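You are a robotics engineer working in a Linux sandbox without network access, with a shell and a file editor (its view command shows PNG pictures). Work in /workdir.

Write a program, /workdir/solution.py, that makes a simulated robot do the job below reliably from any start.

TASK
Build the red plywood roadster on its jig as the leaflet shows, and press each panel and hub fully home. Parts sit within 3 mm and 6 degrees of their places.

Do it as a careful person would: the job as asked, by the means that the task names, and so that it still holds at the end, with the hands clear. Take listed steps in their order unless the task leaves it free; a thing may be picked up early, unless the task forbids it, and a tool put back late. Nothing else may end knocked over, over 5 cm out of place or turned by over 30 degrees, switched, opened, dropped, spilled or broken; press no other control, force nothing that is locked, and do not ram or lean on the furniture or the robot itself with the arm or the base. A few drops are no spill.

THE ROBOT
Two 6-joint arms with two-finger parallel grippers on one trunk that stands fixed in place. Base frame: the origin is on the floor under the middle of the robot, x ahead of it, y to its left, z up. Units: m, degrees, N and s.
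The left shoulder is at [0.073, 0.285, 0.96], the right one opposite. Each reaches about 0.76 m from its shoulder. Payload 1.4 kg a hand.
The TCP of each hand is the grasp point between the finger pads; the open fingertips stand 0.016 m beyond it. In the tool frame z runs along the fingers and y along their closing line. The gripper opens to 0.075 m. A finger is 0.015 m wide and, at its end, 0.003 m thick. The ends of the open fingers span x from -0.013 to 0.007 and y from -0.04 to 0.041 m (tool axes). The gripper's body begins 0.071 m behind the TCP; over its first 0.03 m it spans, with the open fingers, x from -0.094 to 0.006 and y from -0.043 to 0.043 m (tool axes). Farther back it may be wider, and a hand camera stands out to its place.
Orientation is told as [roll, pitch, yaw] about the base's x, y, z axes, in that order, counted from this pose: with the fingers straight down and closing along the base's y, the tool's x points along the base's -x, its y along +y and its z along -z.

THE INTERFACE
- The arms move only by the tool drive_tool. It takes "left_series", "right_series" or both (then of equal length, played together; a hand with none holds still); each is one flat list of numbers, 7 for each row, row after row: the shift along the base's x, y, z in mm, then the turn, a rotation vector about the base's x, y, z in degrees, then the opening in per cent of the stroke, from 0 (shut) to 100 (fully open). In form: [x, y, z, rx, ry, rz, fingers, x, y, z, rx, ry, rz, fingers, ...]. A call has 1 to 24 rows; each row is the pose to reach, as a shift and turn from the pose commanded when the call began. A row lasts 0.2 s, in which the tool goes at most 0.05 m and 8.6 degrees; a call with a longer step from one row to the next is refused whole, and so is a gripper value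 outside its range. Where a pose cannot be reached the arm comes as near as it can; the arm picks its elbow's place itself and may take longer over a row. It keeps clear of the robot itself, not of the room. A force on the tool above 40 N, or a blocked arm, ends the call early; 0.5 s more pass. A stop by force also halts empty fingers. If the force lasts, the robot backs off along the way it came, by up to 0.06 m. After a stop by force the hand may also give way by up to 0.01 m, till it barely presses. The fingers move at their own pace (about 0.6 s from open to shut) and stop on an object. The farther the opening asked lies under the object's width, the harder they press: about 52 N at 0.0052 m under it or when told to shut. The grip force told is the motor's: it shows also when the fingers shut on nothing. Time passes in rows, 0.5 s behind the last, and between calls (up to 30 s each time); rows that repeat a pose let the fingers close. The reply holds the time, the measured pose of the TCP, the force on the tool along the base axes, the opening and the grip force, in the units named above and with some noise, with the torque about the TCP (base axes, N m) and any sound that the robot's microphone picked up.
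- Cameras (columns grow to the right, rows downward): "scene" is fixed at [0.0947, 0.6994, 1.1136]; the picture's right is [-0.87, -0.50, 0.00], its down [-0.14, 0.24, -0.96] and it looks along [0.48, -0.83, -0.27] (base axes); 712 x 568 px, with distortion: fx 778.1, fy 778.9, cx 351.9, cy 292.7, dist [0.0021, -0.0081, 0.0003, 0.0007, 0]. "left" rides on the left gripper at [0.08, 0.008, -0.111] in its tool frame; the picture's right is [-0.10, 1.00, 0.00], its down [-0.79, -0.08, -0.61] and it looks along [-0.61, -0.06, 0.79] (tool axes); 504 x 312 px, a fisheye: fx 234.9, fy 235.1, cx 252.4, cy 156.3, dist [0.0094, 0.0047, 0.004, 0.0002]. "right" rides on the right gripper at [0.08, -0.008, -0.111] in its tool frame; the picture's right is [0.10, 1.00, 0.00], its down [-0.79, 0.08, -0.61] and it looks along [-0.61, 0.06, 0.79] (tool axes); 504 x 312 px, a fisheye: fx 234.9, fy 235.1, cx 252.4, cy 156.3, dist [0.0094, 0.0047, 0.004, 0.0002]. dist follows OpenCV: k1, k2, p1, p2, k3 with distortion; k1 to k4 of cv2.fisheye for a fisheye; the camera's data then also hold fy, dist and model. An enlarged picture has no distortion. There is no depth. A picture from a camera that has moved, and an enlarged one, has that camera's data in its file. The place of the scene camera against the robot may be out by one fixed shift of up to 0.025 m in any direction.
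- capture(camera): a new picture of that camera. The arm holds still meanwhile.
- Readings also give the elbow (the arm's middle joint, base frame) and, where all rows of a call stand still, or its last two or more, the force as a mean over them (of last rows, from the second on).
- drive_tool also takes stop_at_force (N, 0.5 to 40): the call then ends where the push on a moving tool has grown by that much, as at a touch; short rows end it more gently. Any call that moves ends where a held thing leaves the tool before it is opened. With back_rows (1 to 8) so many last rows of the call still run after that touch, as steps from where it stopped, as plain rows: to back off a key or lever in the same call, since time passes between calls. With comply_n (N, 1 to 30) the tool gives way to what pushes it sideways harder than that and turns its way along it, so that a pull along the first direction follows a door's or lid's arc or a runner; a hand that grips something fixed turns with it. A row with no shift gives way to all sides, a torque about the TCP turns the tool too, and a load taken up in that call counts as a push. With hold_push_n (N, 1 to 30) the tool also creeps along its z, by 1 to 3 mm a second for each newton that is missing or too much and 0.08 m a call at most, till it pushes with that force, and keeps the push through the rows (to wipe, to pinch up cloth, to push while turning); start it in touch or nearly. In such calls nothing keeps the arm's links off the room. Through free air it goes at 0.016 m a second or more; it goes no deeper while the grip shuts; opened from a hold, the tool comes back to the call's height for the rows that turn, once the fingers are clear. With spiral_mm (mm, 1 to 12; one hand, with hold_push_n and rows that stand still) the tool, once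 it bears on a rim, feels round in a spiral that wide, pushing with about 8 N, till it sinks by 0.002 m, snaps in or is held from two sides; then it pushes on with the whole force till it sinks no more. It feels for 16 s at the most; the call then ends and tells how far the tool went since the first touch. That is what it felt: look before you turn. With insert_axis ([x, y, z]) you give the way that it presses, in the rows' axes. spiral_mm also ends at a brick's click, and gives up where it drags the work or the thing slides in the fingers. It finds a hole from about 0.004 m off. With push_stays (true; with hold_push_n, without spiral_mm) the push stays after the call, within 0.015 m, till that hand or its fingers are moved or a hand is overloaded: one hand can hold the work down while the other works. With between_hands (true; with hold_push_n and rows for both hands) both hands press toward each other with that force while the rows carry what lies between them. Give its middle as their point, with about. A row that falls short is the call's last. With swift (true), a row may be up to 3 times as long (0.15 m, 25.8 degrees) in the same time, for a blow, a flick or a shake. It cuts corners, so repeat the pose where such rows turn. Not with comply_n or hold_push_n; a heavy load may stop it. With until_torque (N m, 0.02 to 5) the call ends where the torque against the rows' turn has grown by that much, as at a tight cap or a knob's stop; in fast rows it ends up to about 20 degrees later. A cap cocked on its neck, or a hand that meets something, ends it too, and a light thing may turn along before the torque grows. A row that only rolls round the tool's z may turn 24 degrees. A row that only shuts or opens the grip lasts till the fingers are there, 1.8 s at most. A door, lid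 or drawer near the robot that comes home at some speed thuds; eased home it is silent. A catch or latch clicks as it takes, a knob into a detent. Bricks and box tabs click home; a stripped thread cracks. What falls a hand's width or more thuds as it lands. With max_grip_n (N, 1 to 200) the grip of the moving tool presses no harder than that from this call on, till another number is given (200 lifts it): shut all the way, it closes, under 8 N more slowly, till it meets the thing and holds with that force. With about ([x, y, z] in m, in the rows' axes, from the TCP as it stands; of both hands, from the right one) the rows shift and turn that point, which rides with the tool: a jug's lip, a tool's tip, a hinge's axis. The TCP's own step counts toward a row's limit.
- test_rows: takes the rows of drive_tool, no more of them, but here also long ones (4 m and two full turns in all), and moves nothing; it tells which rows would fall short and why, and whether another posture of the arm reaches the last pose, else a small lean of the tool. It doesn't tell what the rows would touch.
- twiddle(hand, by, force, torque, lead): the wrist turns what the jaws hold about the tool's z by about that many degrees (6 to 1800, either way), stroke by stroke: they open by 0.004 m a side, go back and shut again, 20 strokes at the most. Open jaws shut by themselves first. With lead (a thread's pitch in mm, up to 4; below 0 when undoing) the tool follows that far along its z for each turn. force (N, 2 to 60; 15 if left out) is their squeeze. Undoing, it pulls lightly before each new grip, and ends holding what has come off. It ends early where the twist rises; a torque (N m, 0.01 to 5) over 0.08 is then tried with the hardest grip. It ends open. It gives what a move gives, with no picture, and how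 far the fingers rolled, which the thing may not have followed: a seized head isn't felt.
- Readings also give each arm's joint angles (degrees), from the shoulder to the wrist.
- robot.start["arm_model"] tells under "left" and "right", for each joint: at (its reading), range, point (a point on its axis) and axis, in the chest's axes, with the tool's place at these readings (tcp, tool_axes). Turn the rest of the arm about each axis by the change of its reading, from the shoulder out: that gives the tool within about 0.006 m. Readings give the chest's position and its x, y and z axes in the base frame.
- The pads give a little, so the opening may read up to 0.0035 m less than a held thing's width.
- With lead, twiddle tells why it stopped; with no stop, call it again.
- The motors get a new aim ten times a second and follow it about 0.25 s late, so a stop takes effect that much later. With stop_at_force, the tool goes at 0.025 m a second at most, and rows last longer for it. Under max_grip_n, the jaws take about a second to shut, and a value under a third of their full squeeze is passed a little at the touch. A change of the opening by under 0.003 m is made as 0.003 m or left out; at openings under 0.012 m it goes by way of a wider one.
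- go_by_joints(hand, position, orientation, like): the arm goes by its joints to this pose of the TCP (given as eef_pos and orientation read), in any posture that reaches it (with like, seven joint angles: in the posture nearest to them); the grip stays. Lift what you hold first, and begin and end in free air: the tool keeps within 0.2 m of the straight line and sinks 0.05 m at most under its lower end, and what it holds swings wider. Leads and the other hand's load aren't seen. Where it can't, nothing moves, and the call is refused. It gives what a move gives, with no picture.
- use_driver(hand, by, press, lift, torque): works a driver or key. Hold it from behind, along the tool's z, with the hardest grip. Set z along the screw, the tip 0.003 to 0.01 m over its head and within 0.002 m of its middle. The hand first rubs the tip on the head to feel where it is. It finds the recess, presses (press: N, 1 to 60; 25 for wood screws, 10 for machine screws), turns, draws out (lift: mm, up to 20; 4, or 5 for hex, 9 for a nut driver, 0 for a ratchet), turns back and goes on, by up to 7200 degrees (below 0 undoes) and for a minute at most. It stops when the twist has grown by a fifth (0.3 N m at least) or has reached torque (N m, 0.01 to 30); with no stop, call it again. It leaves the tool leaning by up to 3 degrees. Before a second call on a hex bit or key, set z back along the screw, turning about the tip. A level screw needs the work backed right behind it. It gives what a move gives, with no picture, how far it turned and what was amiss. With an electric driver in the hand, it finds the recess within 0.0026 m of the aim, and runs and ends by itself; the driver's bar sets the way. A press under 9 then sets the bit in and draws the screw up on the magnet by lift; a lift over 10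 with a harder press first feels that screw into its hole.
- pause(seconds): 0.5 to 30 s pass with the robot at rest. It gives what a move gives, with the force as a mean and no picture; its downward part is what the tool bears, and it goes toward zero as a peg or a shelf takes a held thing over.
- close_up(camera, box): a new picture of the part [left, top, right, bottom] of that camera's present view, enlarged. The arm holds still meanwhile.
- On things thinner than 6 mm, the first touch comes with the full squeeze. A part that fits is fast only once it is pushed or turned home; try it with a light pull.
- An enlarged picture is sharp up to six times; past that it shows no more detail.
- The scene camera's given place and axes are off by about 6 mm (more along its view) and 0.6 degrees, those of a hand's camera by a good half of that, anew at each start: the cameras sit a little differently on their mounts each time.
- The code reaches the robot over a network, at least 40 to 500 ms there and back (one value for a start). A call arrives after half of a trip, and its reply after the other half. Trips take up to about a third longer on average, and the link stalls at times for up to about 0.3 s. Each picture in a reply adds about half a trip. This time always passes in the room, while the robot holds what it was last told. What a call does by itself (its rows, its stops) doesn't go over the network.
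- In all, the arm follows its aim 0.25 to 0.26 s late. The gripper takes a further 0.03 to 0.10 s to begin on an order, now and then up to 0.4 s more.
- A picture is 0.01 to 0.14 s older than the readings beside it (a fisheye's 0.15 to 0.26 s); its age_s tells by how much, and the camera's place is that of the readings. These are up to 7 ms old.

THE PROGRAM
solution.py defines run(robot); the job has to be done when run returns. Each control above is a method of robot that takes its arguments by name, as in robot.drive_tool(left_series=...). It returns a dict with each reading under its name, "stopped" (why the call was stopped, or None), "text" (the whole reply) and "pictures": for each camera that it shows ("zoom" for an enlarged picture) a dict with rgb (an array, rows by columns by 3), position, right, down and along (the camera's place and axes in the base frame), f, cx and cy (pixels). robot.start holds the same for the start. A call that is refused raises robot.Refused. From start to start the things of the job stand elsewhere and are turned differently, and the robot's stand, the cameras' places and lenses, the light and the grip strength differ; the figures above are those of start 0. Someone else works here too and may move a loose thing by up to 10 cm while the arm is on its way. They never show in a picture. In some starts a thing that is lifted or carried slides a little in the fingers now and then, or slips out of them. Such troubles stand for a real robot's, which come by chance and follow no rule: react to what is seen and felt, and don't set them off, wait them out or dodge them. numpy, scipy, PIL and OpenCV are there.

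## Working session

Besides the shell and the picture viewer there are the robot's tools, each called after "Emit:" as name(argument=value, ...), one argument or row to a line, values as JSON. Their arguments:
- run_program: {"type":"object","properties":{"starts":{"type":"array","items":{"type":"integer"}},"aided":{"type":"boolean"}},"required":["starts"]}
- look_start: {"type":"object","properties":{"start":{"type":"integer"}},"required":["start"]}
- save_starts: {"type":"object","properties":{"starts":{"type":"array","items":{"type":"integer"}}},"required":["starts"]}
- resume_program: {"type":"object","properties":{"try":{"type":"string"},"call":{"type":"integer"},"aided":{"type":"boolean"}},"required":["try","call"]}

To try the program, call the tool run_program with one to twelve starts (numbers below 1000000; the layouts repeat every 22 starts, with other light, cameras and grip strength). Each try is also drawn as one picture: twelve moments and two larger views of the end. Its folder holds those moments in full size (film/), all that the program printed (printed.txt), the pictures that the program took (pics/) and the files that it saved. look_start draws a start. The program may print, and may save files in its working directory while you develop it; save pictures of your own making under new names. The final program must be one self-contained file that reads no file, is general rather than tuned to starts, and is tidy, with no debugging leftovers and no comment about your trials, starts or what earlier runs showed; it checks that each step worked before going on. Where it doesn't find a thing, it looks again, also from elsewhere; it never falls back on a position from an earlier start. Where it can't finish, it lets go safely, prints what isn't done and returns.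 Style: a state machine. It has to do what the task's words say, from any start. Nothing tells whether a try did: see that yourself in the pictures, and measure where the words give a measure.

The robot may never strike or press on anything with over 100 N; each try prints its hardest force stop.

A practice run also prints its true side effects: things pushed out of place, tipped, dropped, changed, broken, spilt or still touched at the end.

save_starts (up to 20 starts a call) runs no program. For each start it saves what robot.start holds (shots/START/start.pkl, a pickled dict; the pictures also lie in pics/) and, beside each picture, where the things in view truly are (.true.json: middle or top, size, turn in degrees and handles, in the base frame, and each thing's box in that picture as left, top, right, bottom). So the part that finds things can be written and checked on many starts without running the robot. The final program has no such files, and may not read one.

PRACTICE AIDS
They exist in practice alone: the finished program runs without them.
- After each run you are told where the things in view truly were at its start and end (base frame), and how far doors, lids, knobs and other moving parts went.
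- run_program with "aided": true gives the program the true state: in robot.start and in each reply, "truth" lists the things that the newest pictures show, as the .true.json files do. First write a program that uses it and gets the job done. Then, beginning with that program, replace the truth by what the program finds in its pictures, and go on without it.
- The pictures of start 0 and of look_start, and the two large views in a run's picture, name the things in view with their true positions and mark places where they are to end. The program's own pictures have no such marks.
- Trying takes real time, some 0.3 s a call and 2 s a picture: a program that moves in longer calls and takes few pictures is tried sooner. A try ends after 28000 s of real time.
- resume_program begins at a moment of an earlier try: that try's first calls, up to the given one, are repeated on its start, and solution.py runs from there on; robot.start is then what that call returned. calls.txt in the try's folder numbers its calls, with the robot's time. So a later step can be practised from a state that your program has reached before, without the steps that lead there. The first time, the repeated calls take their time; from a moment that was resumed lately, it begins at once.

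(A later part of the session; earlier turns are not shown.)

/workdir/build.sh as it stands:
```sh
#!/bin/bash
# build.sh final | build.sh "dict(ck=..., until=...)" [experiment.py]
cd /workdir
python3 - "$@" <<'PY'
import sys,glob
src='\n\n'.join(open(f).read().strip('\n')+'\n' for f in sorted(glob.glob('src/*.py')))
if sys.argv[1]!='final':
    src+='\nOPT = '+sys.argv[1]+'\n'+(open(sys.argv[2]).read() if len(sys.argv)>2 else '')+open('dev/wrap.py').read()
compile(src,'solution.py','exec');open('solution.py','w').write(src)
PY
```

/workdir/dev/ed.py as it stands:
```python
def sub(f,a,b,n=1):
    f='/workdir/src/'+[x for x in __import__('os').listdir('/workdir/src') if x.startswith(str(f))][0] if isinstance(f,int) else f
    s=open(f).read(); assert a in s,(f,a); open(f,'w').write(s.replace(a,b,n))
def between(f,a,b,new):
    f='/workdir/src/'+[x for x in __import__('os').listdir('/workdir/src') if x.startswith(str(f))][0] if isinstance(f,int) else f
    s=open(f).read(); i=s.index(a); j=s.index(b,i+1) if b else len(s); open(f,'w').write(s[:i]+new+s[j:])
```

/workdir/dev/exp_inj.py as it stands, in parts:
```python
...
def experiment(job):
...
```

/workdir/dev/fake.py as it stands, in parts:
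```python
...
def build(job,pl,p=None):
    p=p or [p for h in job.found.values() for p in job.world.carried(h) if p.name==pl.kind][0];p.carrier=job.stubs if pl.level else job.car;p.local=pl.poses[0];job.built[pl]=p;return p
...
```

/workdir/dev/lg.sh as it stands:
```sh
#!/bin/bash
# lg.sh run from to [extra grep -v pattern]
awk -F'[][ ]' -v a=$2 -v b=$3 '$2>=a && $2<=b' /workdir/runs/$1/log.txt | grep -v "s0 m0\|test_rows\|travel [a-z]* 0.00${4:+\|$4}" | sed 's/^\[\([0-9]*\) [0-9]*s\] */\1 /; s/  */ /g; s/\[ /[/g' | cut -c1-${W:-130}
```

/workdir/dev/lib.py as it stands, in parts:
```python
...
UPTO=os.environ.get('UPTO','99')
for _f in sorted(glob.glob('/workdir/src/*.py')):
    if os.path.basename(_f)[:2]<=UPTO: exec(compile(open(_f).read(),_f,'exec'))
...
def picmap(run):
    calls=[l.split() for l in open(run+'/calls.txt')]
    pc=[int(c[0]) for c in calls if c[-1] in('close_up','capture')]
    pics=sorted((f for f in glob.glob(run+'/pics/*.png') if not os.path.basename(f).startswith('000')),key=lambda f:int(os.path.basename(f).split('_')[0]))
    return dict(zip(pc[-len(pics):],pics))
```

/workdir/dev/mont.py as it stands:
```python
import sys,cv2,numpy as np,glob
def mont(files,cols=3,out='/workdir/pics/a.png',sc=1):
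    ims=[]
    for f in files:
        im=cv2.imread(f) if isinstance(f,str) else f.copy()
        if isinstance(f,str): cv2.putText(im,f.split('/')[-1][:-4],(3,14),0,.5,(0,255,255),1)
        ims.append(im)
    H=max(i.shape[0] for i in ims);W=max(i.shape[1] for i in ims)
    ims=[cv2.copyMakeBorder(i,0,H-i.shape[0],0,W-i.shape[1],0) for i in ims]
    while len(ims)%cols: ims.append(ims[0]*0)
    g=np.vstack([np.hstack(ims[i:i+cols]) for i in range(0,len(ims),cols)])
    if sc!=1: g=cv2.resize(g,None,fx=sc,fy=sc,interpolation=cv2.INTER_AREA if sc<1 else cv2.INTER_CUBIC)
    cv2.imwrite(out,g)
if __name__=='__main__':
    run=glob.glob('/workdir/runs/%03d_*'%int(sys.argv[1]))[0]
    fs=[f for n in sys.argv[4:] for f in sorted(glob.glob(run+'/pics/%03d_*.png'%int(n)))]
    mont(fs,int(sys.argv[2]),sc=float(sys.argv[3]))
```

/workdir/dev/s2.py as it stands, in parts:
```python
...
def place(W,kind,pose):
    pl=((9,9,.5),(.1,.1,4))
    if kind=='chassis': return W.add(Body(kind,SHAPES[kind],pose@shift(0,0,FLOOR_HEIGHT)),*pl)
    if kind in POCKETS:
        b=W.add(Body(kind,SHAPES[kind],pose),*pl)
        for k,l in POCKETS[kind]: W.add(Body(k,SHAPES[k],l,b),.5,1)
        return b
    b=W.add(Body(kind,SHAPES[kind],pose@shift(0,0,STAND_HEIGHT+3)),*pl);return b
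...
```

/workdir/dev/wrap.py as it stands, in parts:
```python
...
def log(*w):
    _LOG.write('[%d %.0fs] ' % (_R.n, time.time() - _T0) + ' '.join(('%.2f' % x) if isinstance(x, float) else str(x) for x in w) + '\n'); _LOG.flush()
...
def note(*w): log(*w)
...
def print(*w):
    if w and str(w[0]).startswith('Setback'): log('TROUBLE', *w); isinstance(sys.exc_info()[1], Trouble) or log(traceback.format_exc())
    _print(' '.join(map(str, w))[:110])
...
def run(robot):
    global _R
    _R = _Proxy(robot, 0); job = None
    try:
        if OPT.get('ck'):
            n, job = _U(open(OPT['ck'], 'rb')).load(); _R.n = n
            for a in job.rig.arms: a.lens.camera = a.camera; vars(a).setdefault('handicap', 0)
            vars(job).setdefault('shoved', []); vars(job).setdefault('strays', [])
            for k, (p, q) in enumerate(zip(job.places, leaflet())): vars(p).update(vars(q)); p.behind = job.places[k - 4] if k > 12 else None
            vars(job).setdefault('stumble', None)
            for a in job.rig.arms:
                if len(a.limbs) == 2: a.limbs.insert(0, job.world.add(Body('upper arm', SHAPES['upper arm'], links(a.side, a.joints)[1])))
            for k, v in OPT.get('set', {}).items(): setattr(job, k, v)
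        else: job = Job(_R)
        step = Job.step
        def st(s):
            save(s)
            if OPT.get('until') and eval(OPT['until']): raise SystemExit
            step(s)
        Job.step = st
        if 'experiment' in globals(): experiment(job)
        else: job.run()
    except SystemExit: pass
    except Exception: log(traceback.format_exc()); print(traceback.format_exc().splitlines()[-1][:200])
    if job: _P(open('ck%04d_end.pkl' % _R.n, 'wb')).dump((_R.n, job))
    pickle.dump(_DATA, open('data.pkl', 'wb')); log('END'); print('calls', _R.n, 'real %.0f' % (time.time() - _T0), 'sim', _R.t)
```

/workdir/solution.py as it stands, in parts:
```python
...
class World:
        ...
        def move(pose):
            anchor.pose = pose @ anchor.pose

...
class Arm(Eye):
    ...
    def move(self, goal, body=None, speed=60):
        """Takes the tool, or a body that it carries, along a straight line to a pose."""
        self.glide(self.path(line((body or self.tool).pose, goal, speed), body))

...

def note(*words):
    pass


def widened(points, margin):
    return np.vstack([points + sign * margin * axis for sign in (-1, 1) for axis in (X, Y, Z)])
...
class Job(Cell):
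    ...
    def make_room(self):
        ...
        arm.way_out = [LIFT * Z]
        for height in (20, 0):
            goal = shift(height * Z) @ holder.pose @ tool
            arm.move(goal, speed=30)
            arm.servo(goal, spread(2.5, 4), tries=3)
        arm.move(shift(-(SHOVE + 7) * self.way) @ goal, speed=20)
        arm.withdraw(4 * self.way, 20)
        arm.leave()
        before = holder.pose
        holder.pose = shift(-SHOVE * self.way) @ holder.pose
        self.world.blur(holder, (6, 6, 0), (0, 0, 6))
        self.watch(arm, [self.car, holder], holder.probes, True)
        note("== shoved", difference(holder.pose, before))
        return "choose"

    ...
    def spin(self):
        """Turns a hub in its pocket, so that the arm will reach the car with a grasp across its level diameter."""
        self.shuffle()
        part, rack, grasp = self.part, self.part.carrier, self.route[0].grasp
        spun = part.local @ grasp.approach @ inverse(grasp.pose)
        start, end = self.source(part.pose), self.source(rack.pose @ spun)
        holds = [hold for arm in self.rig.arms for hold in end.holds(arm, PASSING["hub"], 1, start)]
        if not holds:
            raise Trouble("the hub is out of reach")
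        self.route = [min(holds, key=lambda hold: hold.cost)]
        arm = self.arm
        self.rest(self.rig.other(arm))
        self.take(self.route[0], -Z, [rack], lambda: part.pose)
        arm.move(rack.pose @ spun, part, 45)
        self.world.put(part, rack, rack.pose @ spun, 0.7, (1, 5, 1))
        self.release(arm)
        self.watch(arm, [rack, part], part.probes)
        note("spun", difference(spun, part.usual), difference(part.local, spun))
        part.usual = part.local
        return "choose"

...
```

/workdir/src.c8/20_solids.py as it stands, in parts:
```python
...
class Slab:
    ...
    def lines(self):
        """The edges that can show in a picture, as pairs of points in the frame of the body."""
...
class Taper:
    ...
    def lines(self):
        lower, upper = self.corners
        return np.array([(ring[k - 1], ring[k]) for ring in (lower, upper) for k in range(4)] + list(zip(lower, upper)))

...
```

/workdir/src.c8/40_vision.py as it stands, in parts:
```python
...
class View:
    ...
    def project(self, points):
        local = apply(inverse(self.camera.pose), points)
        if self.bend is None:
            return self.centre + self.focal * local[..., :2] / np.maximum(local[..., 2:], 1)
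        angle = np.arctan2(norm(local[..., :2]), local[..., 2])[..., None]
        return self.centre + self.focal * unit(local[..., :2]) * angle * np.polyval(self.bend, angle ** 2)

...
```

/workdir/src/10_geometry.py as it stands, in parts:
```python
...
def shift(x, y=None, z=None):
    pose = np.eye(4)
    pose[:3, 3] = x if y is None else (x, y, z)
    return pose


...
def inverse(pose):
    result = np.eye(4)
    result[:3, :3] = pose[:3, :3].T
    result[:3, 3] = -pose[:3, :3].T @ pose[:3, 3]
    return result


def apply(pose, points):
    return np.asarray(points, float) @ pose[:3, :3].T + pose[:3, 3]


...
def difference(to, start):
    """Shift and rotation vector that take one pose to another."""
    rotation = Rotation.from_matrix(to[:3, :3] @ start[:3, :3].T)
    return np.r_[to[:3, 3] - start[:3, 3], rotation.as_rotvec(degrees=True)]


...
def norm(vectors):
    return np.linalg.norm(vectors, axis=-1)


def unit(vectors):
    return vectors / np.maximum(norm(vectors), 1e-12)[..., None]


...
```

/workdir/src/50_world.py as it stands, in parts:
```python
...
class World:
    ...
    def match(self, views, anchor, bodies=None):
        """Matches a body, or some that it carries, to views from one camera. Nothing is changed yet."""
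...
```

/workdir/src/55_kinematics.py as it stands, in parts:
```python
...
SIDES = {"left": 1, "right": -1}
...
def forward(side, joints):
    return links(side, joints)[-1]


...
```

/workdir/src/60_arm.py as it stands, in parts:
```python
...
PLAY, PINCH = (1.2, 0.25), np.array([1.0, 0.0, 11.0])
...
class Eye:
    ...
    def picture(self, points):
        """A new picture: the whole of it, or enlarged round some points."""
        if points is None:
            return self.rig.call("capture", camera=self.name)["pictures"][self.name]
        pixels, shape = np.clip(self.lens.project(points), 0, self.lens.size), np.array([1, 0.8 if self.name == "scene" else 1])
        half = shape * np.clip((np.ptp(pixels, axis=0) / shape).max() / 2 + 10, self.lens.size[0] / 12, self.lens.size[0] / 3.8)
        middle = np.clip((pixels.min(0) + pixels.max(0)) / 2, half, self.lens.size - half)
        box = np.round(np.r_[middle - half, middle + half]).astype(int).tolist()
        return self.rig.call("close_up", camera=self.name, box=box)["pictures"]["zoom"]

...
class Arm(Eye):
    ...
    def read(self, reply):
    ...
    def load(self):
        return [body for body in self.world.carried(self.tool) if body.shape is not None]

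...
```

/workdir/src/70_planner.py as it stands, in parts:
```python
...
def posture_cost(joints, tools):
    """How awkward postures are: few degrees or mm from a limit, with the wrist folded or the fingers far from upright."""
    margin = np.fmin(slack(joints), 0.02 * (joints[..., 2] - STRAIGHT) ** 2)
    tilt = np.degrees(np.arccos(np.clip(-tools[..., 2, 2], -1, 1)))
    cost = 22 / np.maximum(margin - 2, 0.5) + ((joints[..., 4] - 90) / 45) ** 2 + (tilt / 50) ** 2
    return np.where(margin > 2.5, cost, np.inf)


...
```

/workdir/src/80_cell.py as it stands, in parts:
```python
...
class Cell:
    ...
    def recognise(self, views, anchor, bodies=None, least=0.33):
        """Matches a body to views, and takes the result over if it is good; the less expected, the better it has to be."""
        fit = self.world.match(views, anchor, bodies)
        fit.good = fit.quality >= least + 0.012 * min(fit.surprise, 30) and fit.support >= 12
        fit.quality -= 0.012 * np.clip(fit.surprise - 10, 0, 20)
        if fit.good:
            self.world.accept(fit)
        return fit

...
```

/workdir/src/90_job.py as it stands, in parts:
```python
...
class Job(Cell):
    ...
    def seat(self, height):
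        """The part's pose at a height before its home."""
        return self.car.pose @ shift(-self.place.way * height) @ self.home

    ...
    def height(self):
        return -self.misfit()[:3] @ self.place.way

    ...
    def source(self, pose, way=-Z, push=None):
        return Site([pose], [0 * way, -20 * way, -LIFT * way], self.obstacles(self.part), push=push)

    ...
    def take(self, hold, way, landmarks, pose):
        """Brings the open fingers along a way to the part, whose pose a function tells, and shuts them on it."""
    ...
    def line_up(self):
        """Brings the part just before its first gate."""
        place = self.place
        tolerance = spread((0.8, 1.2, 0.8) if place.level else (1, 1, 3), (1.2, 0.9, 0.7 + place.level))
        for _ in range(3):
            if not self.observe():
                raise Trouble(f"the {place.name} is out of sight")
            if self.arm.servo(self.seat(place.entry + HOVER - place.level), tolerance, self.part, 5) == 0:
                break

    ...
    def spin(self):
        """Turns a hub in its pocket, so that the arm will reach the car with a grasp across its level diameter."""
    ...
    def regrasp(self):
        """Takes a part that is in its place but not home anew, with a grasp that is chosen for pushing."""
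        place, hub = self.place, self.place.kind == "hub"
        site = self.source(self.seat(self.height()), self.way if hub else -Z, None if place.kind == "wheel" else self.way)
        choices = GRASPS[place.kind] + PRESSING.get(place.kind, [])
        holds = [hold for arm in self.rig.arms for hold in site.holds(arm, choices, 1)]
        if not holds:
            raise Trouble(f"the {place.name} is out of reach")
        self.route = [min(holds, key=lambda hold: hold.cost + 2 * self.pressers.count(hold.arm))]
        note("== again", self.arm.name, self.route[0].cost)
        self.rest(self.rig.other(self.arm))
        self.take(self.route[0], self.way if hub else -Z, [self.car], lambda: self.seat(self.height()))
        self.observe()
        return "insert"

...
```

```bash
cd /workdir; sed -i "s/vars(job).setdefault('shoved', \[\]); vars(job).setdefault('strays', \[\])/vars(job).setdefault('shoved', [])/" dev/wrap.py; ./build.sh "dict(ck='/workdir/runs/042_start101/ck1117.pkl')"; ls runs/042_start101/ck111*; grep -n "^\[1117" runs/042_start101/log.txt | tail -3
```

```text
runs/042_start101/ck1117.pkl
1325:[1117 2293s] STATE choose rear right hub t=1820
1326:[1117 2303s] == rear right hub 19.80 ['left', 'left']
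1327:[1117 2303s] STATE pick rear right hub t=1820
```

Emit:
resume_program(
  try="042_start101",
  call=1117,
)

```text
start 101: the program ran to its end; ended at 2379 s after 321 calls; force stops 0; side effects: none; picture: runs/043_start101/film.png
truly, at the start (base frame, m): black road wheel middle [0.431, -0.069, 0.775], turned -83.0 degrees; black road wheel middle [0.442, -0.159, 0.775], turned -83.0 degrees; black road wheel middle [0.473, -0.064, 0.775], turned -83.0 degrees; black road wheel middle [0.484, -0.153, 0.775], turned -83.0 degrees; red body side middle [0.639, 0.381, 0.767], turned 176.0 degrees; red body side middle [0.681, 0.377, 0.767], turned 176.0 degrees; black radiator middle [0.409, 0.381, 0.775], turned -91.0 degrees; red tailboard middle [0.408, 0.281, 0.775], turned -91.0 degrees; pale cross wall middle [0.447, 0.381, 0.775], turned -91.0 degrees; pale cross wall middle [0.446, 0.281, 0.775], turned -91.0 degrees; big windscreen middle [0.491, 0.33, 0.791], turned -91.0 degrees; striped engine cover middle [0.654, -0.019, 0.757], turned -124.0 degrees; red rear deck middle [0.61, -0.114, 0.757], turned -87.0 degrees; pale hub middle [0.384, -0.03, 0.76], turned 97.0 degrees; pale hub middle [0.391, -0.089, 0.76], turned 97.0 degrees; pale hub middle [0.399, -0.149, 0.76], turned 97.0 degrees
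truly, at the end (base frame, m): black road wheel middle [0.578, 0.146, 0.773], turned 0.0 degrees; black road wheel middle [0.438, 0.146, 0.773], turned 0.0 degrees; black road wheel middle [0.578, 0.052, 0.773], turned 0.0 degrees; black road wheel middle [0.438, 0.052, 0.773], turned -180.0 degrees; red body side middle [0.515, 0.066, 0.786], turned -90.0 degrees; red body side middle [0.515, 0.132, 0.786], turned -90.0 degrees; black radiator middle [0.405, 0.099, 0.789], turned -90.0 degrees; red tailboard middle [0.611, 0.099, 0.789], turned -90.0 degrees; pale cross wall middle [0.554, 0.099, 0.789], turned -90.0 degrees; pale cross wall middle [0.472, 0.099, 0.789], turned -90.0 degrees; big windscreen middle [0.5, 0.099, 0.805], turned -90.0 degrees; striped engine cover middle [0.439, 0.099, 0.813], turned -90.0 degrees; red rear deck middle [0.584, 0.099, 0.813], turned -90.0 degrees; pale hub middle [0.578, 0.045, 0.774], turned -180.0 degrees; pale hub middle [0.438, 0.153, 0.774], turned 179.0 degrees; pale hub middle [0.578, 0.153, 0.774], turned 180.0 degrees
Setback in pick: the hub is turned otherwise than was thought
The roadster is built.
calls 1438 real 1589 sim 2378.5
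```

```bash
cd /workdir; dev/sum.sh runs/043_start101; W=150 dev/lg.sh 043_start101 1117 1200 "see \|servo" | head -40
```

```text
## runs/043_start101
      !! 1127 TROUBLE Setback in pick: the hub is turned otherwise than was thought

 1143 rear right hub 25.10 ll spun-1+0
 1168 rear right hub 23.00 ll^.. 26* =>[-0. -0. -0. 0. -0. 0.]
 1263 front left hub 15.90 ll~^~.. 26* =>[ 0. 0.1 -0. 0.1 -0. -0. ]
 1340 front right hub 25.90 rll 14* =>[-0. 0.1 -0. -0. -0. -0. ]
1117 STATE pick rear right hub t=0
1127 spin -55 0.52 0.18
1127 TROUBLE Setback in pick: the hub is turned otherwise than was thought
1127 STATE recover rear right hub t=1838
1130 STATE search rear right hub t=1848
1143 confirm 0.65 89 [393.52 -32. 759.94] [0.11 0. 0.99]
1143 STATE choose rear right hub t=1865
1143 == rear right hub 25.10 ['left', 'left']
1143 STATE spin rear right hub t=1865
1152 spin -45 0.43 0.20
1156 spin 80 0.14 0.01
1162 == width 5.30 6 [-0.14 0.02 0.07 0.07 0.22 0.16]
1168 spin 20 0.28 0.20
1168 spun [0.24 1.46 0.17 0.01 -0.75 0.37] [-0.01 -0.07 0.01 -0.04 0.02 -0.09]
1168 STATE choose rear right hub t=1923
1168 == rear right hub 23.00 ['left', 'left']
1168 STATE pick rear right hub t=1923
1178 spin -25 0.49 0.30
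1182 spin -20 0.52 0.23
1184 == width 24.10 26 [0.29 0.24 0.25 0. -0.32 -0.04]
1186 STATE carry rear right hub t=1970
1188 spin -20 0.83 0.28
1188 held off plan by [4.84 -0.79 2.3 -0.38 24.04 0.07]
1188 ['left', 'right', 'right'] 32.79
1188 STATE hand_over rear right hub t=1970
```

View /workdir/runs/043_start101/film.png

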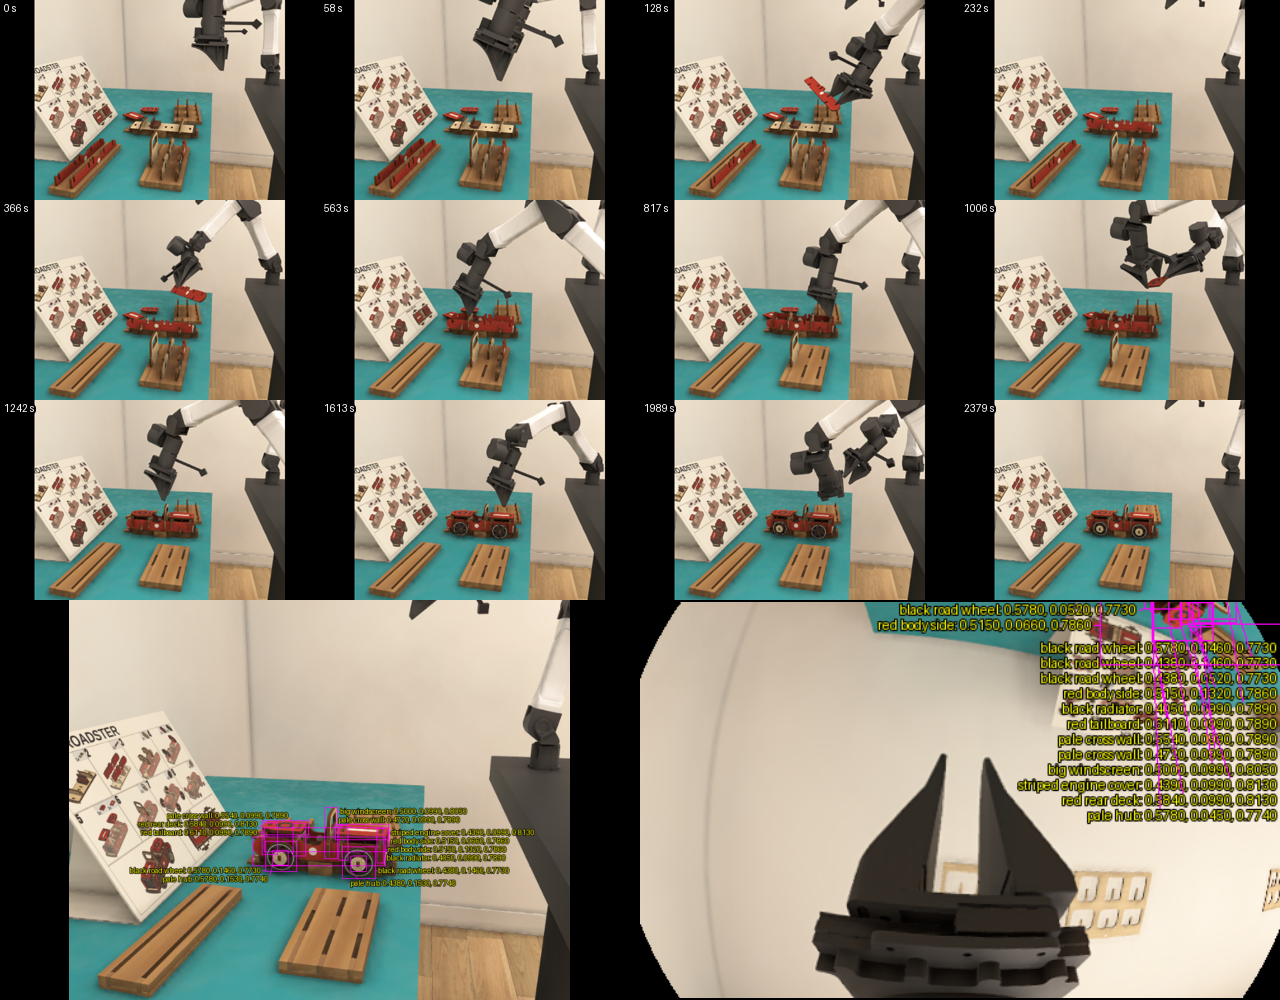

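```bash
cd /workdir/dev; cat > u3.py <<'E'
from lib import *
import re
for run in sys.argv[1:]:
    data=pickle.load(open(run+'/data.pkl','rb')); sends={d[0]:d for d in data if d[2]=='send'}
    L=open(run+'/log.txt').read().splitlines(); state=None
    for i,l in enumerate(L):
        m=re.match(r'\[(\d+) .*STATE (\w+)',l)
        if m: state=m[2]; n0=int(m[1])
        m=re.match(r'\[(\d+) .*== width (\S+) \S+ (.*)',l)
        if m and state=='spin':
            n=int(m[1]); d=next(sends[k] for k in range(n+1,n+4) if k in sends); side=SIDES[d[1]]
            a,b=forward(side,d[3]),forward(side,d[5]); aim=forward(side,d[4][-1])
            dd=difference(b,a)
            ang=norm(dd[3:]); ax=unit(dd[3:])
            # fixed point of the motion in the plane, relative to the start pinch
            M=b@inverse(a); p=apply(a,PINCH)
            c=p+np.linalg.lstsq(M[:3,:3]-np.eye(3),-(apply(M,p)-p),rcond=1e-3)[0]
            tilt=lambda T:np.degrees(np.arccos(-T[2,2]))
            print(run[-8:],n,d[1][0],'w',m[2],'turn %.0f'%ang,'tilt %.0f>%.0f'%(tilt(a),tilt(b)),'centre',(c-p).round(1),'aim-end',difference(aim,b)[:3].round(1),'F',d[6].round(1),'rows',len(d[4]))
E
python3 u3.py ../runs/043_start101 ../runs/042_start10[0169] ../runs/042_start89 ../runs/042_start96
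```

```text
start101 1162 r w 5.30 turn 45 tilt 47>2 centre [-1.8 11.6 -5.3] aim-end [2.  0.1 1.1] F [-2.  -1.8 -0.7] rows 23
start100 1062 r w 5.20 turn 9 tilt 0>9 centre [ 0.   3.8 -8.5] aim-end [1.7 1.5 1.9] F [0.3 1.1 0.1] rows 11
start100 1138 r w 4.80 turn 49 tilt 9>40 centre [  0.2  -4.5 -12.7] aim-end [1.3 1.  2.7] F [-0.7 -0.6 -1.1] rows 24
start100 1157 r w 5.20 turn 35 tilt 1>36 centre [  0.2  -0.2 -13.7] aim-end [1.8 1.3 1.9] F [-1.   0.1 -0.2] rows 19
start100 1280 r w 4.80 turn 40 tilt 34>6 centre [ -0.4   9.2 -10.8] aim-end [2.4 0.8 2.1] F [ 0.3  0.9 -0.3] rows 21
start101 1022 r w 5.30 turn 10 tilt 1>10 centre [-0.3  2.7 -7.8] aim-end [2.5 1.5 3.1] F [-1.  -1.4  0. ] rows 11
start101 1111 r w 4.90 turn 38 tilt 41>2 centre [ -3.5  21.8 -12.4] aim-end [ 0.4 -4.9 -3.9] F [-0.1  0.8  1.8] rows 21
start106 1179 r w 5.10 turn 19 tilt 4>17 centre [  2.2  -9.4 -17.1] aim-end [2.3 0.4 3. ] F [-1.1 -0.2 -0.5] rows 14
start106 1272 r w 5.10 turn 49 tilt 31>18 centre [  2.1  -7.4 -15.8] aim-end [ 3.6 -0.1  3. ] F [-0.5  0.  -0.5] rows 25
start109 1119 r w 5.00 turn 10 tilt 2>11 centre [ -1.6   9.3 -18.3] aim-end [ 1.5 -0.2  0.5] F [-0.7 -1.2  0.5] rows 11
start109 1211 r w 5.00 turn 50 tilt 33>17 centre [  0.4  -0.3 -16.4] aim-end [ 2.1 -0.8  0.6] F [ 0.3  0.6 -0.2] rows 24
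start109 1231 r w 4.90 turn 33 tilt 20>13 centre [ -0.9 -15.7 -16.4] aim-end [ 2.   2.9 -4.1] F [-0.9 -0.4  3.4] rows 19
_start89 985 r w 4.90 turn 15 tilt 12>3 centre [ 0.4 -2.  -5.6] aim-end [1.6 1.6 2. ] F [2.2 0.9 0.2] rows 13
_start89 1082 r w 4.90 turn 40 tilt 31>9 centre [-0.4  5.8 -8.9] aim-end [0.6 0.2 0.7] F [-0.5 -0.2  0.2] rows 21
_start96 927 r w 4.90 turn 46 tilt 22>25 centre [-0.   3.1 -4.5] aim-end [1.  0.8 1.4] F [ 0.1  0.9 -0.4] rows 23
_start96 946 r w 4.90 turn 47 tilt 22>25 centre [-0.6 -6.4  1.2] aim-end [ 1.8 -0.  -0.4] F [-1.5  0.4  0.6] rows 23
_start96 967 r w 5.20 turn 46 tilt 13>34 centre [ 0.7  9.4 -5. ] aim-end [2.5 0.3 1.5] F [ 0.7 -0.5  0.1] rows 23
_start96 1042 r w 4.90 turn 15 tilt 20>5 centre [ 1.3 17.9 -0.2] aim-end [1.4 0.6 1.1] F [ 0.5  0.2 -0.9] rows 13
_start96 1125 r w 4.90 turn 9 tilt 9>4 centre [ 0.5 10.4 -4.2] aim-end [ 3.  -0.7  2. ] F [-0.7  0.3 -0.5] rows 11
```

```bash
cd /workdir/dev; cat > _e.py <<'E'
from ed import *
sub(90,"arm.move(rack.pose @ spun, part, 45)","arm.move(shift(2 * Z) @ rack.pose @ spun, part, 45)")
sub(90,'''        before = holder.pose
        holder.pose = shift''','''        holder.pose = shift''')
sub(90,'''        note("== shoved", difference(holder.pose, before))
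''','')
sub(80,'''def note(*words):
    pass


''','')
E
python3 _e.py; cd ..; cat > build.sh <<'E'
#!/bin/bash
# build.sh final | build.sh "dict(ck=..., until=...)" [experiment.py]
cd /workdir
python3 - "$@" <<'PY'
import sys,glob,re
src='\n\n'.join(open(f).read().strip('\n')+'\n' for f in sorted(glob.glob('src/*.py')))
if sys.argv[1]!='final':
    src+='\nOPT = '+sys.argv[1]+'\n'+(open(sys.argv[2]).read() if len(sys.argv)>2 else '')+open('dev/wrap.py').read()
else:
    src=re.sub(r'(?m)^ *note\(.*\)\n','',src); assert 'note(' not in src
compile(src,'solution.py','exec');open('solution.py','w').write(src)
PY
E
echo 'def note(*w): pass' >> dev/lib.py; grep -n "note" dev/sim.py | head -5; cat src/10_geometry.py src/47_stray.py src/45_search.py
```

```text
9:G['note']=rep;Arm.synchronise=lambda s:None
"""Builds the red plywood roadster on its jig.

Lengths are in mm, angles in degrees, poses are 4 x 4 matrices in the base frame.

Every part is known as a cut-out of plywood. The hand cameras match these shapes against their pictures, which tells
where a hand truly is, how a part lies in the fingers and whether it has gone home. The arms are steered on that.
"""
import itertools

import cv2
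import numpy as np
from scipy.spatial.transform import Rotation

# ---------------------------------------------------------------------------------------------------------- geometry

X, Y, Z = np.eye(3)
ROW_TIME = 0.2
RANDOM = np.random.default_rng(0)


def turn(vector):
    """The pose that turns by a rotation vector."""
    pose = np.eye(4)
    pose[:3, :3] = cv2.Rodrigues(np.radians(np.asarray(vector, float)))[0]
    return pose


def shift(x, y=None, z=None):
    pose = np.eye(4)
    pose[:3, 3] = x if y is None else (x, y, z)
    return pose


def frame(u, v, origin=(0, 0, 0)):
    """The pose whose first two axes are u and v."""
    pose = shift(origin)
    pose[:3, :3] = np.array([u, v, np.cross(u, v)], float).T
    return pose


def inverse(pose):
    result = np.eye(4)
    result[:3, :3] = pose[:3, :3].T
    result[:3, 3] = -pose[:3, :3].T @ pose[:3, 3]
    return result


def apply(pose, points):
    return np.asarray(points, float) @ pose[:3, :3].T + pose[:3, 3]


def twist(motion, pivot):
    """The pose that turns by motion[3:] about the pivot and shifts it by motion[:3]."""
    return shift(pivot + motion[:3]) @ turn(motion[3:]) @ shift(-pivot)


def difference(to, start):
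    """Shift and rotation vector that take one pose to another."""
    rotation = Rotation.from_matrix(to[:3, :3] @ start[:3, :3].T)
    return np.r_[to[:3, 3] - start[:3, 3], rotation.as_rotvec(degrees=True)]


def moved(pose, motion):
    return twist(np.asarray(motion, float), pose[:3, 3]) @ pose


def line(start, goal, speed):
    """The poses on the straight way to a goal, one for each row of a move at a speed."""
    step = difference(goal, start)
    count = int(max(norm(step[:3]), 3 * norm(step[3:])) / (speed * ROW_TIME)) + 2
    return [moved(start, step * (k + 1) / count) for k in range(count)]


def norm(vectors):
    return np.linalg.norm(vectors, axis=-1)


def unit(vectors):
    return vectors / np.maximum(norm(vectors), 1e-12)[..., None]


def heading(vector):
    return np.degrees(np.arctan2(vector[1], vector[0]))


def spread(shifts, turns, axes=None):
    """Covariance of a motion, from standard deviations along and about the axes of a pose."""
    deviations = np.r_[np.ones(3) * shifts, np.ones(3) * turns]
    basis = np.kron(np.eye(2), np.eye(3) if axes is None else axes[:3, :3])
    return basis @ np.diag(deviations ** 2) @ basis.T


def whitening(covariance):
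    """The matrix that measures a motion in standard deviations."""
    return np.linalg.cholesky(np.linalg.inv(covariance)).T


def unlikeness(seen, expected):
    """How far tones lie from expected ones, which shade may have darkened."""
    gap = seen - expected
    gap[..., 0] = 0.5 * (gap[..., 0] - gap[..., 0].clip(-0.15, 0))
    return norm(gap)


class Clues:
    """How much each pixel of a view speaks for each colour, rather than for what is known to lie there.
    Nothing counts beyond some x, where the leaflet stands."""

    def __init__(self, view, scene, far):
        self.view, self.origin, self.stride = view, view.camera.pose[:3, 3], 1 if view.bend is not None else 2
        pixels = np.stack(np.meshgrid(*(np.arange(0.0, length, self.stride) for length in view.size)), -1)
        self.rays = view.rays(pixels.reshape(-1, 2)).reshape(*pixels.shape[:2], 3)
        depth, colour, normal, _ = cast(scene, self.origin, self.rays.reshape(-1, 3))
        self.depth = np.minimum(depth, 2000).reshape(pixels.shape[:2])
        seen, known = tones(view.sample(pixels)), tones(shaded(colour, normal)).reshape(self.rays.shape)
        colour = colour.reshape(self.depth.shape)
        valid = view.shows(pixels) & ~np.isin(colour, (NOTHING, HAND))
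        valid &= self.origin[0] + self.rays[..., 0] * self.depth < far
        table = np.argwhere(valid & ((seen[..., 1] < -0.35) | (colour != TABLE)))[:, ::-1]
        self.worth = np.zeros((*colour.shape, len(COLOURS)))
        if len(table):
            valid &= cv2.fillConvexPoly(np.zeros(valid.shape, np.uint8), cv2.convexHull(table), 1) > 0
            seen -= np.median((seen - known)[valid], 0)
            odd = np.min([unlikeness(seen, np.roll(known, step, (0, 1)))
                          for step in itertools.product((-1, 0, 1), repeat=2)], 0)
            unlike = unlikeness(seen[:, :, None], tones(0.92 * COLOURS))
            self.worth = np.clip((odd[..., None] - unlike) / 0.2, -1, 1) * valid[..., None]

    def spots(self, colours, count):
        """Random points over the surfaces where some colours show that do not belong there."""
        odds = np.maximum(cv2.blur(self.worth[..., colours].max(-1), (5, 5)), 0).ravel() ** 2 + 1e-12
        chosen = RANDOM.choice(odds.size, count, p=odds / odds.sum())
        depths = self.depth.ravel()[chosen] - 3 - RANDOM.exponential(10, count)
        return self.origin + self.rays.reshape(-1, 3)[chosen] * depths[:, None]

    def dismiss(self, spot, radius):
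        self.worth[norm(np.cross(self.rays, spot - self.origin)) < radius] = 0

    def score(self, points, areas, colours):
        """How well coloured patches, each a point and the vector of its area, fit the view."""
        cells = np.clip(np.round(self.view.project(points) / self.stride), 0, np.array(self.depth.shape[::-1]) - 1)
        columns, rows = np.moveaxis(cells.astype(int), -1, 0)
        rays = points - self.origin
        lengths = norm(rays)
        facing = np.maximum(-np.sum(rays * areas, -1), 0) / lengths * (lengths < self.depth[rows, columns] + 3)
        return np.sum(self.worth[rows, columns, colours] * facing, 1) / np.sqrt(facing.sum(1) + 0.1)


class Relief:
    """The height of whatever is known, over each spot of the table."""

    def __init__(self, scene):
        grid = np.stack(np.meshgrid(np.arange(200.0, 800, CELL), np.arange(-700.0, 700, CELL), indexing="ij"), -1)
        self.corner, self.last, high = grid[0, 0], np.array(grid.shape[:2]) - 1, 1e5
        rays = np.c_[grid.reshape(-1, 2), np.full(grid[..., 0].size, TABLE_HEIGHT - high)]
        depth = cast(scene, high * Z, unit(rays))[0]
        self.heights = (high + depth * unit(rays)[:, 2]).reshape(grid.shape[:2])

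    def gaps(self, points):
        cells = np.clip(np.round((points[..., :2] - self.corner) / CELL), 0, self.last).astype(int)
        return points[..., 2] - self.heights[cells[..., 0], cells[..., 1]]

    def laid(self, part):
        """The pose in which a part lies flat on what is under it."""
        normal = (part.pose @ part.shape.slabs[0].pose)[:3, 2]
        pose = twist(np.r_[0, 0, 0, np.degrees(np.cross(normal, Z)) * np.sign(normal[2])], part.middle) @ part.pose
        gaps = self.gaps(apply(pose, part.shape.probes))
        return shift(0, 0, -gaps[gaps > -4].min(initial=100)) @ pose


def patches(slab):
    """Points on the faces and the rim of a slab, counted from its middle, with their shares of area and colours."""
    spots = RANDOM.uniform(slab.low[:2], slab.high[:2], (400, 2))
    colours = slab.colour_at(spots)
    area = np.prod((slab.high - slab.low)[:2]) * np.mean(colours > 0)
    spots, colours, ring = spots[colours > 0][:70], colours[colours > 0][:70], len(slab.rings[0])
    run = np.r_[0, np.cumsum(norm(slab.runs[:ring]))]
    marks = (np.arange(50) + 0.5) / 50 * run[-1]
    edges = np.searchsorted(run, marks) - 1
    rim = slab.starts[edges] + (marks - run[edges])[:, None] * unit(slab.runs[edges])
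    points = np.c_[np.vstack([spots, spots, rim]), np.r_[np.repeat((1, -1), 70), np.resize((0.4, -0.4), 50)] * slab.half]
    areas = np.vstack([np.repeat((Z, -Z), 70, 0) / 70,
                       np.c_[slab.normals[edges], 0 * marks] * 2 * slab.half * run[-1] / 50 / area])
    return points - (slab.low + slab.high) / 2, areas, np.r_[colours, colours, [slab.rim] * 50]


def stray_poses(clues, relief, shape, near, reach):
    """The likeliest poses of a part that lies anyhow within about some reach of a point, the best first.
    They are found by hill climbing from many guesses."""
    slab = shape.slabs[0]
    points, areas, colours = patches(slab)

    def scores(spots, turns):
        axes = turns.as_matrix().transpose(0, 2, 1)
        placed = spots[:, None] + points @ axes
        gaps = relief.gaps(placed)
        fit = sum(clue.score(placed, areas @ axes, colours) for clue in clues)
        return (fit - 0.02 * np.maximum(gaps.min(1) - 2, 0) - 0.05 * np.clip(-gaps - 2, 0, 10).mean(1)
                - 0.2 * (norm(spots[:, :2] - near[:2]) / reach) ** 2)

    spots = np.vstack([clue.spots([slab.face, slab.rim], 1500) for clue in clues])
    tilts = RANDOM.uniform(-70, 110, len(spots)).clip(0, 90) + RANDOM.choice((0, 180), len(spots))
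    yaws = RANDOM.uniform(0, 360, (2, len(spots)))
    turns = Rotation.from_euler("zxz", np.c_[yaws[0], tilts, yaws[1]], degrees=True)
    best = np.argsort(-scores(spots, turns))[:150]
    for size in np.geomspace(1, 0.05, 26):
        spots, turns = np.repeat(spots[best], 10, 0), turns[np.repeat(best, 10)]
        steps = size * RANDOM.normal(size=(len(spots), 6)) * (RANDOM.random((len(spots), 6)) < 0.5)
        steps[::10] = 0
        spots, turns = spots + 0.35 * shape.radius * steps[:, :3], Rotation.from_rotvec(0.6 * steps[:, 3:]) * turns
        values = scores(spots, turns)
        best = np.arange(0, len(spots), 10) + values.reshape(-1, 10).argmax(1)
        best = best[np.argsort(-values[best])][:int(50 + 100 * size)]
    centring = shift(-(slab.low + slab.high) / 2) @ inverse(slab.pose)
    stray_poses.values = values[best]
    return [frame(*turns[index].as_matrix().T[:2], spots[index]) @ centring for index in best[values[best] > 0.1]]


def distinct(shape, poses, count):
    """The first few of some poses that differ in where they put a shape's edges."""
    chosen, points = [], shape.probes[::1 + len(shape.probes) // 150]
    for pose in poses:
        gaps = (norm(apply(inverse(other) @ pose, points)[:, None] - shape.probes).min(1).mean() for other in chosen)
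        if len(chosen) < count and all(gap > 2.5 for gap in gaps):
            chosen.append(pose)
    return chosen


def spins(part, poses):
    """Some poses of a part; of a hub, with its hole turned every way, which its outline does not tell."""
    return [pose @ turn(angle * Y) for pose in poses for angle in range(0, 180 if part.name == "hub" else 1, 30)]
# ------------------------------------------------------------------------------------------------------------ search

CELL, REGION = 3.0, (270, 840, -620, 620)


def colour_map(view, scene, height):
    """A map of the level at a height over the bare table, seen from above: which surface each cell looks like."""
    xs, ys = np.arange(REGION[0], REGION[1], CELL), np.arange(REGION[2], REGION[3], CELL)
    points = np.stack(np.meshgrid(xs, ys, [height], indexing="ij"), -1)[:, :, 0]
    pixels = view.project(points)
    origin = view.camera.pose[:3, 3]
    shown = view.shows(pixels)
    shown[shown] = cast(scene, origin, unit(points[shown] - origin))[1] == TABLE
    tone = tones(view.sample(pixels))
    nominal = tones(COLOURS)
    tone -= np.median(tone[shown & (tone[..., 1] < -0.3)], 0) * (1, 0, 0) - nominal[TABLE] * (1, 0, 0)
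    kinds = np.array([TABLE, PALE, BEECH, BURNT, RED, BLACK, WHITE])
    nearest = kinds[norm((tone[:, :, None] - nominal[kinds]) * (0.7, 1, 1)).argmin(-1)]
    nearest[tone[..., 1] < -0.35] = TABLE
    cloth = cv2.erode((view.shows(pixels) & (tone[..., 1] < -0.35)).astype(np.uint8), np.ones((3, 3)))
    top = cv2.fillConvexPoly(np.zeros_like(cloth), cv2.convexHull(cv2.findNonZero(cloth)), 1) > 0
    return np.where(shown & top, nearest, NOTHING)


def places(colours, size, inside, outside, count):
    """The likeliest poses on the table of a rectangle, by the worth of each colour inside it and round it."""
    worth = np.zeros((2, len(COLOURS)), np.float32)
    for row, values in zip(worth, (inside, outside)):
        row[list(values)] = list(values.values())
    layers = np.dstack([worth[0][colours], worth[1][colours]])
    side = int(np.hypot(*colours.shape))
    inner = tuple(int(length / CELL) | 1 for length in size[::-1])
    outer = tuple(length + 8 for length in inner)
    found = []
    for yaw in range(0, 180, 6):
        matrix = cv2.getRotationMatrix2D((colours.shape[1] / 2, colours.shape[0] / 2), -yaw, 1)
        matrix[:, 2] += (side - colours.shape[1]) / 2, (side - colours.shape[0]) / 2
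        turned = cv2.warpAffine(layers, matrix, (side, side))
        within, around = cv2.blur(turned, inner), cv2.blur(turned[..., 1], outer)
        share = np.prod(inner) / np.prod(outer)
        score = within[..., 0] + 0.6 * (around - share * within[..., 1]) / (1 - share)
        for _ in range(count):
            _, best, _, spot = cv2.minMaxLoc(score)
            column, row = cv2.invertAffineTransform(matrix) @ (*spot, 1)
            found.append((best, REGION[0] + row * CELL, REGION[2] + column * CELL, yaw))
            cv2.circle(score, spot, min(inner), -9, -1)
    chosen = []
    for score, x, y, yaw in sorted(found, reverse=True):
        if score > 0.3 and all(np.hypot(x - other[0], y - other[1]) > 0.6 * min(size) for other in chosen):
            chosen.append((x, y, yaw))
    return [shift(x, y, TABLE_HEIGHT) @ turn(yaw * Z) for x, y, yaw in chosen[:count]]


class Look:
    """What a thing looks like from above: a rectangle at a height, and the worth of each colour in and round it.
    A match counts from some support and quality on."""

    def __init__(self, size, height, support, inside, outside, quality=0.58):
        self.size, self.height, self.support, self.quality = size, TABLE_HEIGHT + height, support, quality
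        self.inside, self.outside = {TABLE: -1, **inside}, {TABLE: 1, **outside}


LOOKS = {
    "jig": Look((236, 72), FLOOR_HEIGHT, 120, {PALE: 1, WHITE: 0.6, BEECH: 0.3, BURNT: 0.3},
                {PALE: -1, WHITE: -1, BEECH: 0.3, BURNT: 0.3}),
    "wheel rack": Look((112, 220), 16, 150, {BEECH: 1, BURNT: 0.9, PALE: 0.5, BLACK: 0.9}, {BEECH: -0.5}),
    "panel rack": Look((104, 210), 18, 200, {BEECH: 1, BURNT: 0.9, PALE: 0.6, RED: 0.5, BLACK: 0.5}, {BEECH: -0.5}),
    "side rack": Look((70, 260), 18, 150, {RED: 1.6, BEECH: 0.7, BURNT: 0.6, PALE: 0.3},
                      {BEECH: -0.5, RED: -0.5, WHITE: -0.3}),
    "cover stand": Look((89, 56), 20, 45, {RED: 1, WHITE: 1, PALE: 0.5, BURNT: 0.2},
                        {RED: -1, WHITE: -1, BEECH: -0.5}, 0.7),
    "deck stand": Look((80, 56), 20, 45, {RED: 1, BLACK: 0.6, BURNT: 0.4}, {RED: -1, WHITE: -1, BEECH: -0.5}, 0.7),
}
```

```bash
cd /workdir; sed -i '/stray_poses.values = /d' src/47_stray.py; cat dev/exp_inj.py; ./build.sh final; awk 'length>120{print FILENAME": "FNR": "length}' src/*; python3 -m pyflakes solution.py 2>&1 | head; wc -l solution.py
```

```text
_DR = np.random.default_rng()
_DROP = []; _glide, _rows = Arm.glide, Arm.rows
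def _dglide(arm, path):
    if not (_DROP and arm.load): return _glide(arm, path)
    _DROP.clear()
    k = min(int(len(path) * _DR.uniform(0.1, 0.9)) + 1, 18)
    def rows(s, aims):
        r = _rows(s, aims); key = s.name + '_series'; a = np.reshape(r[key], (-1, 7))
        if len(aims) > k: a[max(k - 1, 0):, 6] = min(100, (s.width + 8) / .75); a = a[:k + 5]
        return {key: a.ravel().tolist()}
    Arm.rows = rows
    try: _glide(arm, path[:max(k + 2, 2)])
    except Trouble: pass
    finally: Arm.rows = _rows
    for a in arm.rig.arms: a.aim, a.in_step = a.joints, False
    log('DROPPED', arm.load[0].name, arm.load[0].middle)
    arm.grip(0)
    raise Trouble('dropped on purpose, still held?')
Arm.glide = _dglide

def experiment(job):
    todo = set(OPT.get('drops') or [int(_DR.choice(g)) for g in ([0, 1, 2, 3, 4], [5, 6, 7, 8], [9, 10, 11, 12], [13, 14, 15, 16])])
    log('DROPS', todo)
    while job.state:
        k = job.places.index(job.place) if job.place else -1
        if job.state in ('offer', 'hand_over') and k in todo:
            todo.remove(k); job.rest(job.rig.other(job.arm)); _DROP.append(1)
        if job.state == 'give_up' and job.place and job.car:
            log('SKIP', job.place.name); job.step()
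            if job.part in job.world.bodies and job.part.carrier not in (job.car, job.stubs): job.world.remove(job.part)
            job.built[job.place] = None; job.state = 'choose'
        job.step()
        _DROP.clear()
src/47_stray.py: 84: 121
src/60_arm.py: 43: 128
src/60_arm.py: 44: 128
src/70_planner.py: 189: 122
src/80_cell.py: 79: 123
src/90_job.py: 483: 122
python3.13: No module named pyflakes
2564 solution.py
```

```bash
cd /workdir/dev; cat > _e.py <<'E'
from ed import *
sub(47,'''    points = np.c_[np.vstack([spots, spots, rim]), np.r_[np.repeat((1, -1), 70), np.resize((0.4, -0.4), 50)] * slab.half]
''','''    levels = np.r_[np.repeat((1, -1), 70), np.resize((0.4, -0.4), 50)] * slab.half
    points = np.c_[np.vstack([spots, spots, rim]), levels]
''')
sub(60,'''        pixels, shape = np.clip(self.lens.project(points), 0, self.lens.size), np.array([1, 0.8 if self.name == "scene" else 1])
        half = shape * np.clip((np.ptp(pixels, axis=0) / shape).max() / 2 + 10, self.lens.size[0] / 12, self.lens.size[0] / 3.8)
        middle = np.clip((pixels.min(0) + pixels.max(0)) / 2, half, self.lens.size - half)
''','''        size, shape = self.lens.size, np.array([1, 0.8 if self.name == "scene" else 1])
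        pixels = np.clip(self.lens.project(points), 0, size)
        half = shape * np.clip((np.ptp(pixels, axis=0) / shape).max() / 2 + 10, size[0] / 12, size[0] / 3.8)
        middle = np.clip((pixels.min(0) + pixels.max(0)) / 2, half, size - half)
''')
sub(70,"How awkward postures are: few degrees or mm from a limit, with the wrist folded or the fingers far from upright.","How awkward postures are: close to a limit, with the wrist folded or the fingers far from upright.")
sub(80,"Matches a body to views, and takes the result over if it is good; the less expected, the better it has to be.","Matches a body to views, and takes a good result over; the less expected, the better it has to be.")
sub(90,'''        site = self.source(self.seat(self.height()), self.way if hub else -Z, None if place.kind == "wheel" else self.way)
''','''        way = self.way if hub else -Z
        site = self.source(self.seat(self.height()), way, None if place.kind == "wheel" else self.way)
''')
sub(90,'''self.take(self.route[0], self.way if hub else -Z, [self.car]''','''self.take(self.route[0], way, [self.car]''')
sub(90,'''        place, hub = self.place, self.place.kind == "hub"
        way = self.way if hub else -Z
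''','''        place = self.place
        way = self.way if place.kind == "hub" else -Z
''')
E
python3 _e.py; cd ..; ./build.sh "dict()" dev/exp_inj.py; awk 'length>120{print FILENAME": "FNR": "length}' src/*; grep -n "def regrasp" -A18 src/90_job.py
```

```text
480:    def regrasp(self):
481-        """Takes a part that is in its place but not home anew, with a grasp that is chosen for pushing."""
482-        place = self.place
483-        way = self.way if place.kind == "hub" else -Z
484-        site = self.source(self.seat(self.height()), way, None if place.kind == "wheel" else self.way)
485-        choices = GRASPS[place.kind] + PRESSING.get(place.kind, [])
486-        holds = [hold for arm in self.rig.arms for hold in site.holds(arm, choices, 1)]
487-        if not holds:
488-            raise Trouble(f"the {place.name} is out of reach")
489-        self.route = [min(holds, key=lambda hold: hold.cost + 2 * self.pressers.count(hold.arm))]
490-        note("== again", self.arm.name, self.route[0].cost)
491-        self.rest(self.rig.other(self.arm))
492-        self.take(self.route[0], way, [self.car], lambda: self.seat(self.height()))
493-        self.observe()
494-        return "insert"
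495-
496-    def recover(self):
497-        """Gets the hands clear after a setback, and goes on from where the part is now."""
498-        part, lost = self.part, False
```

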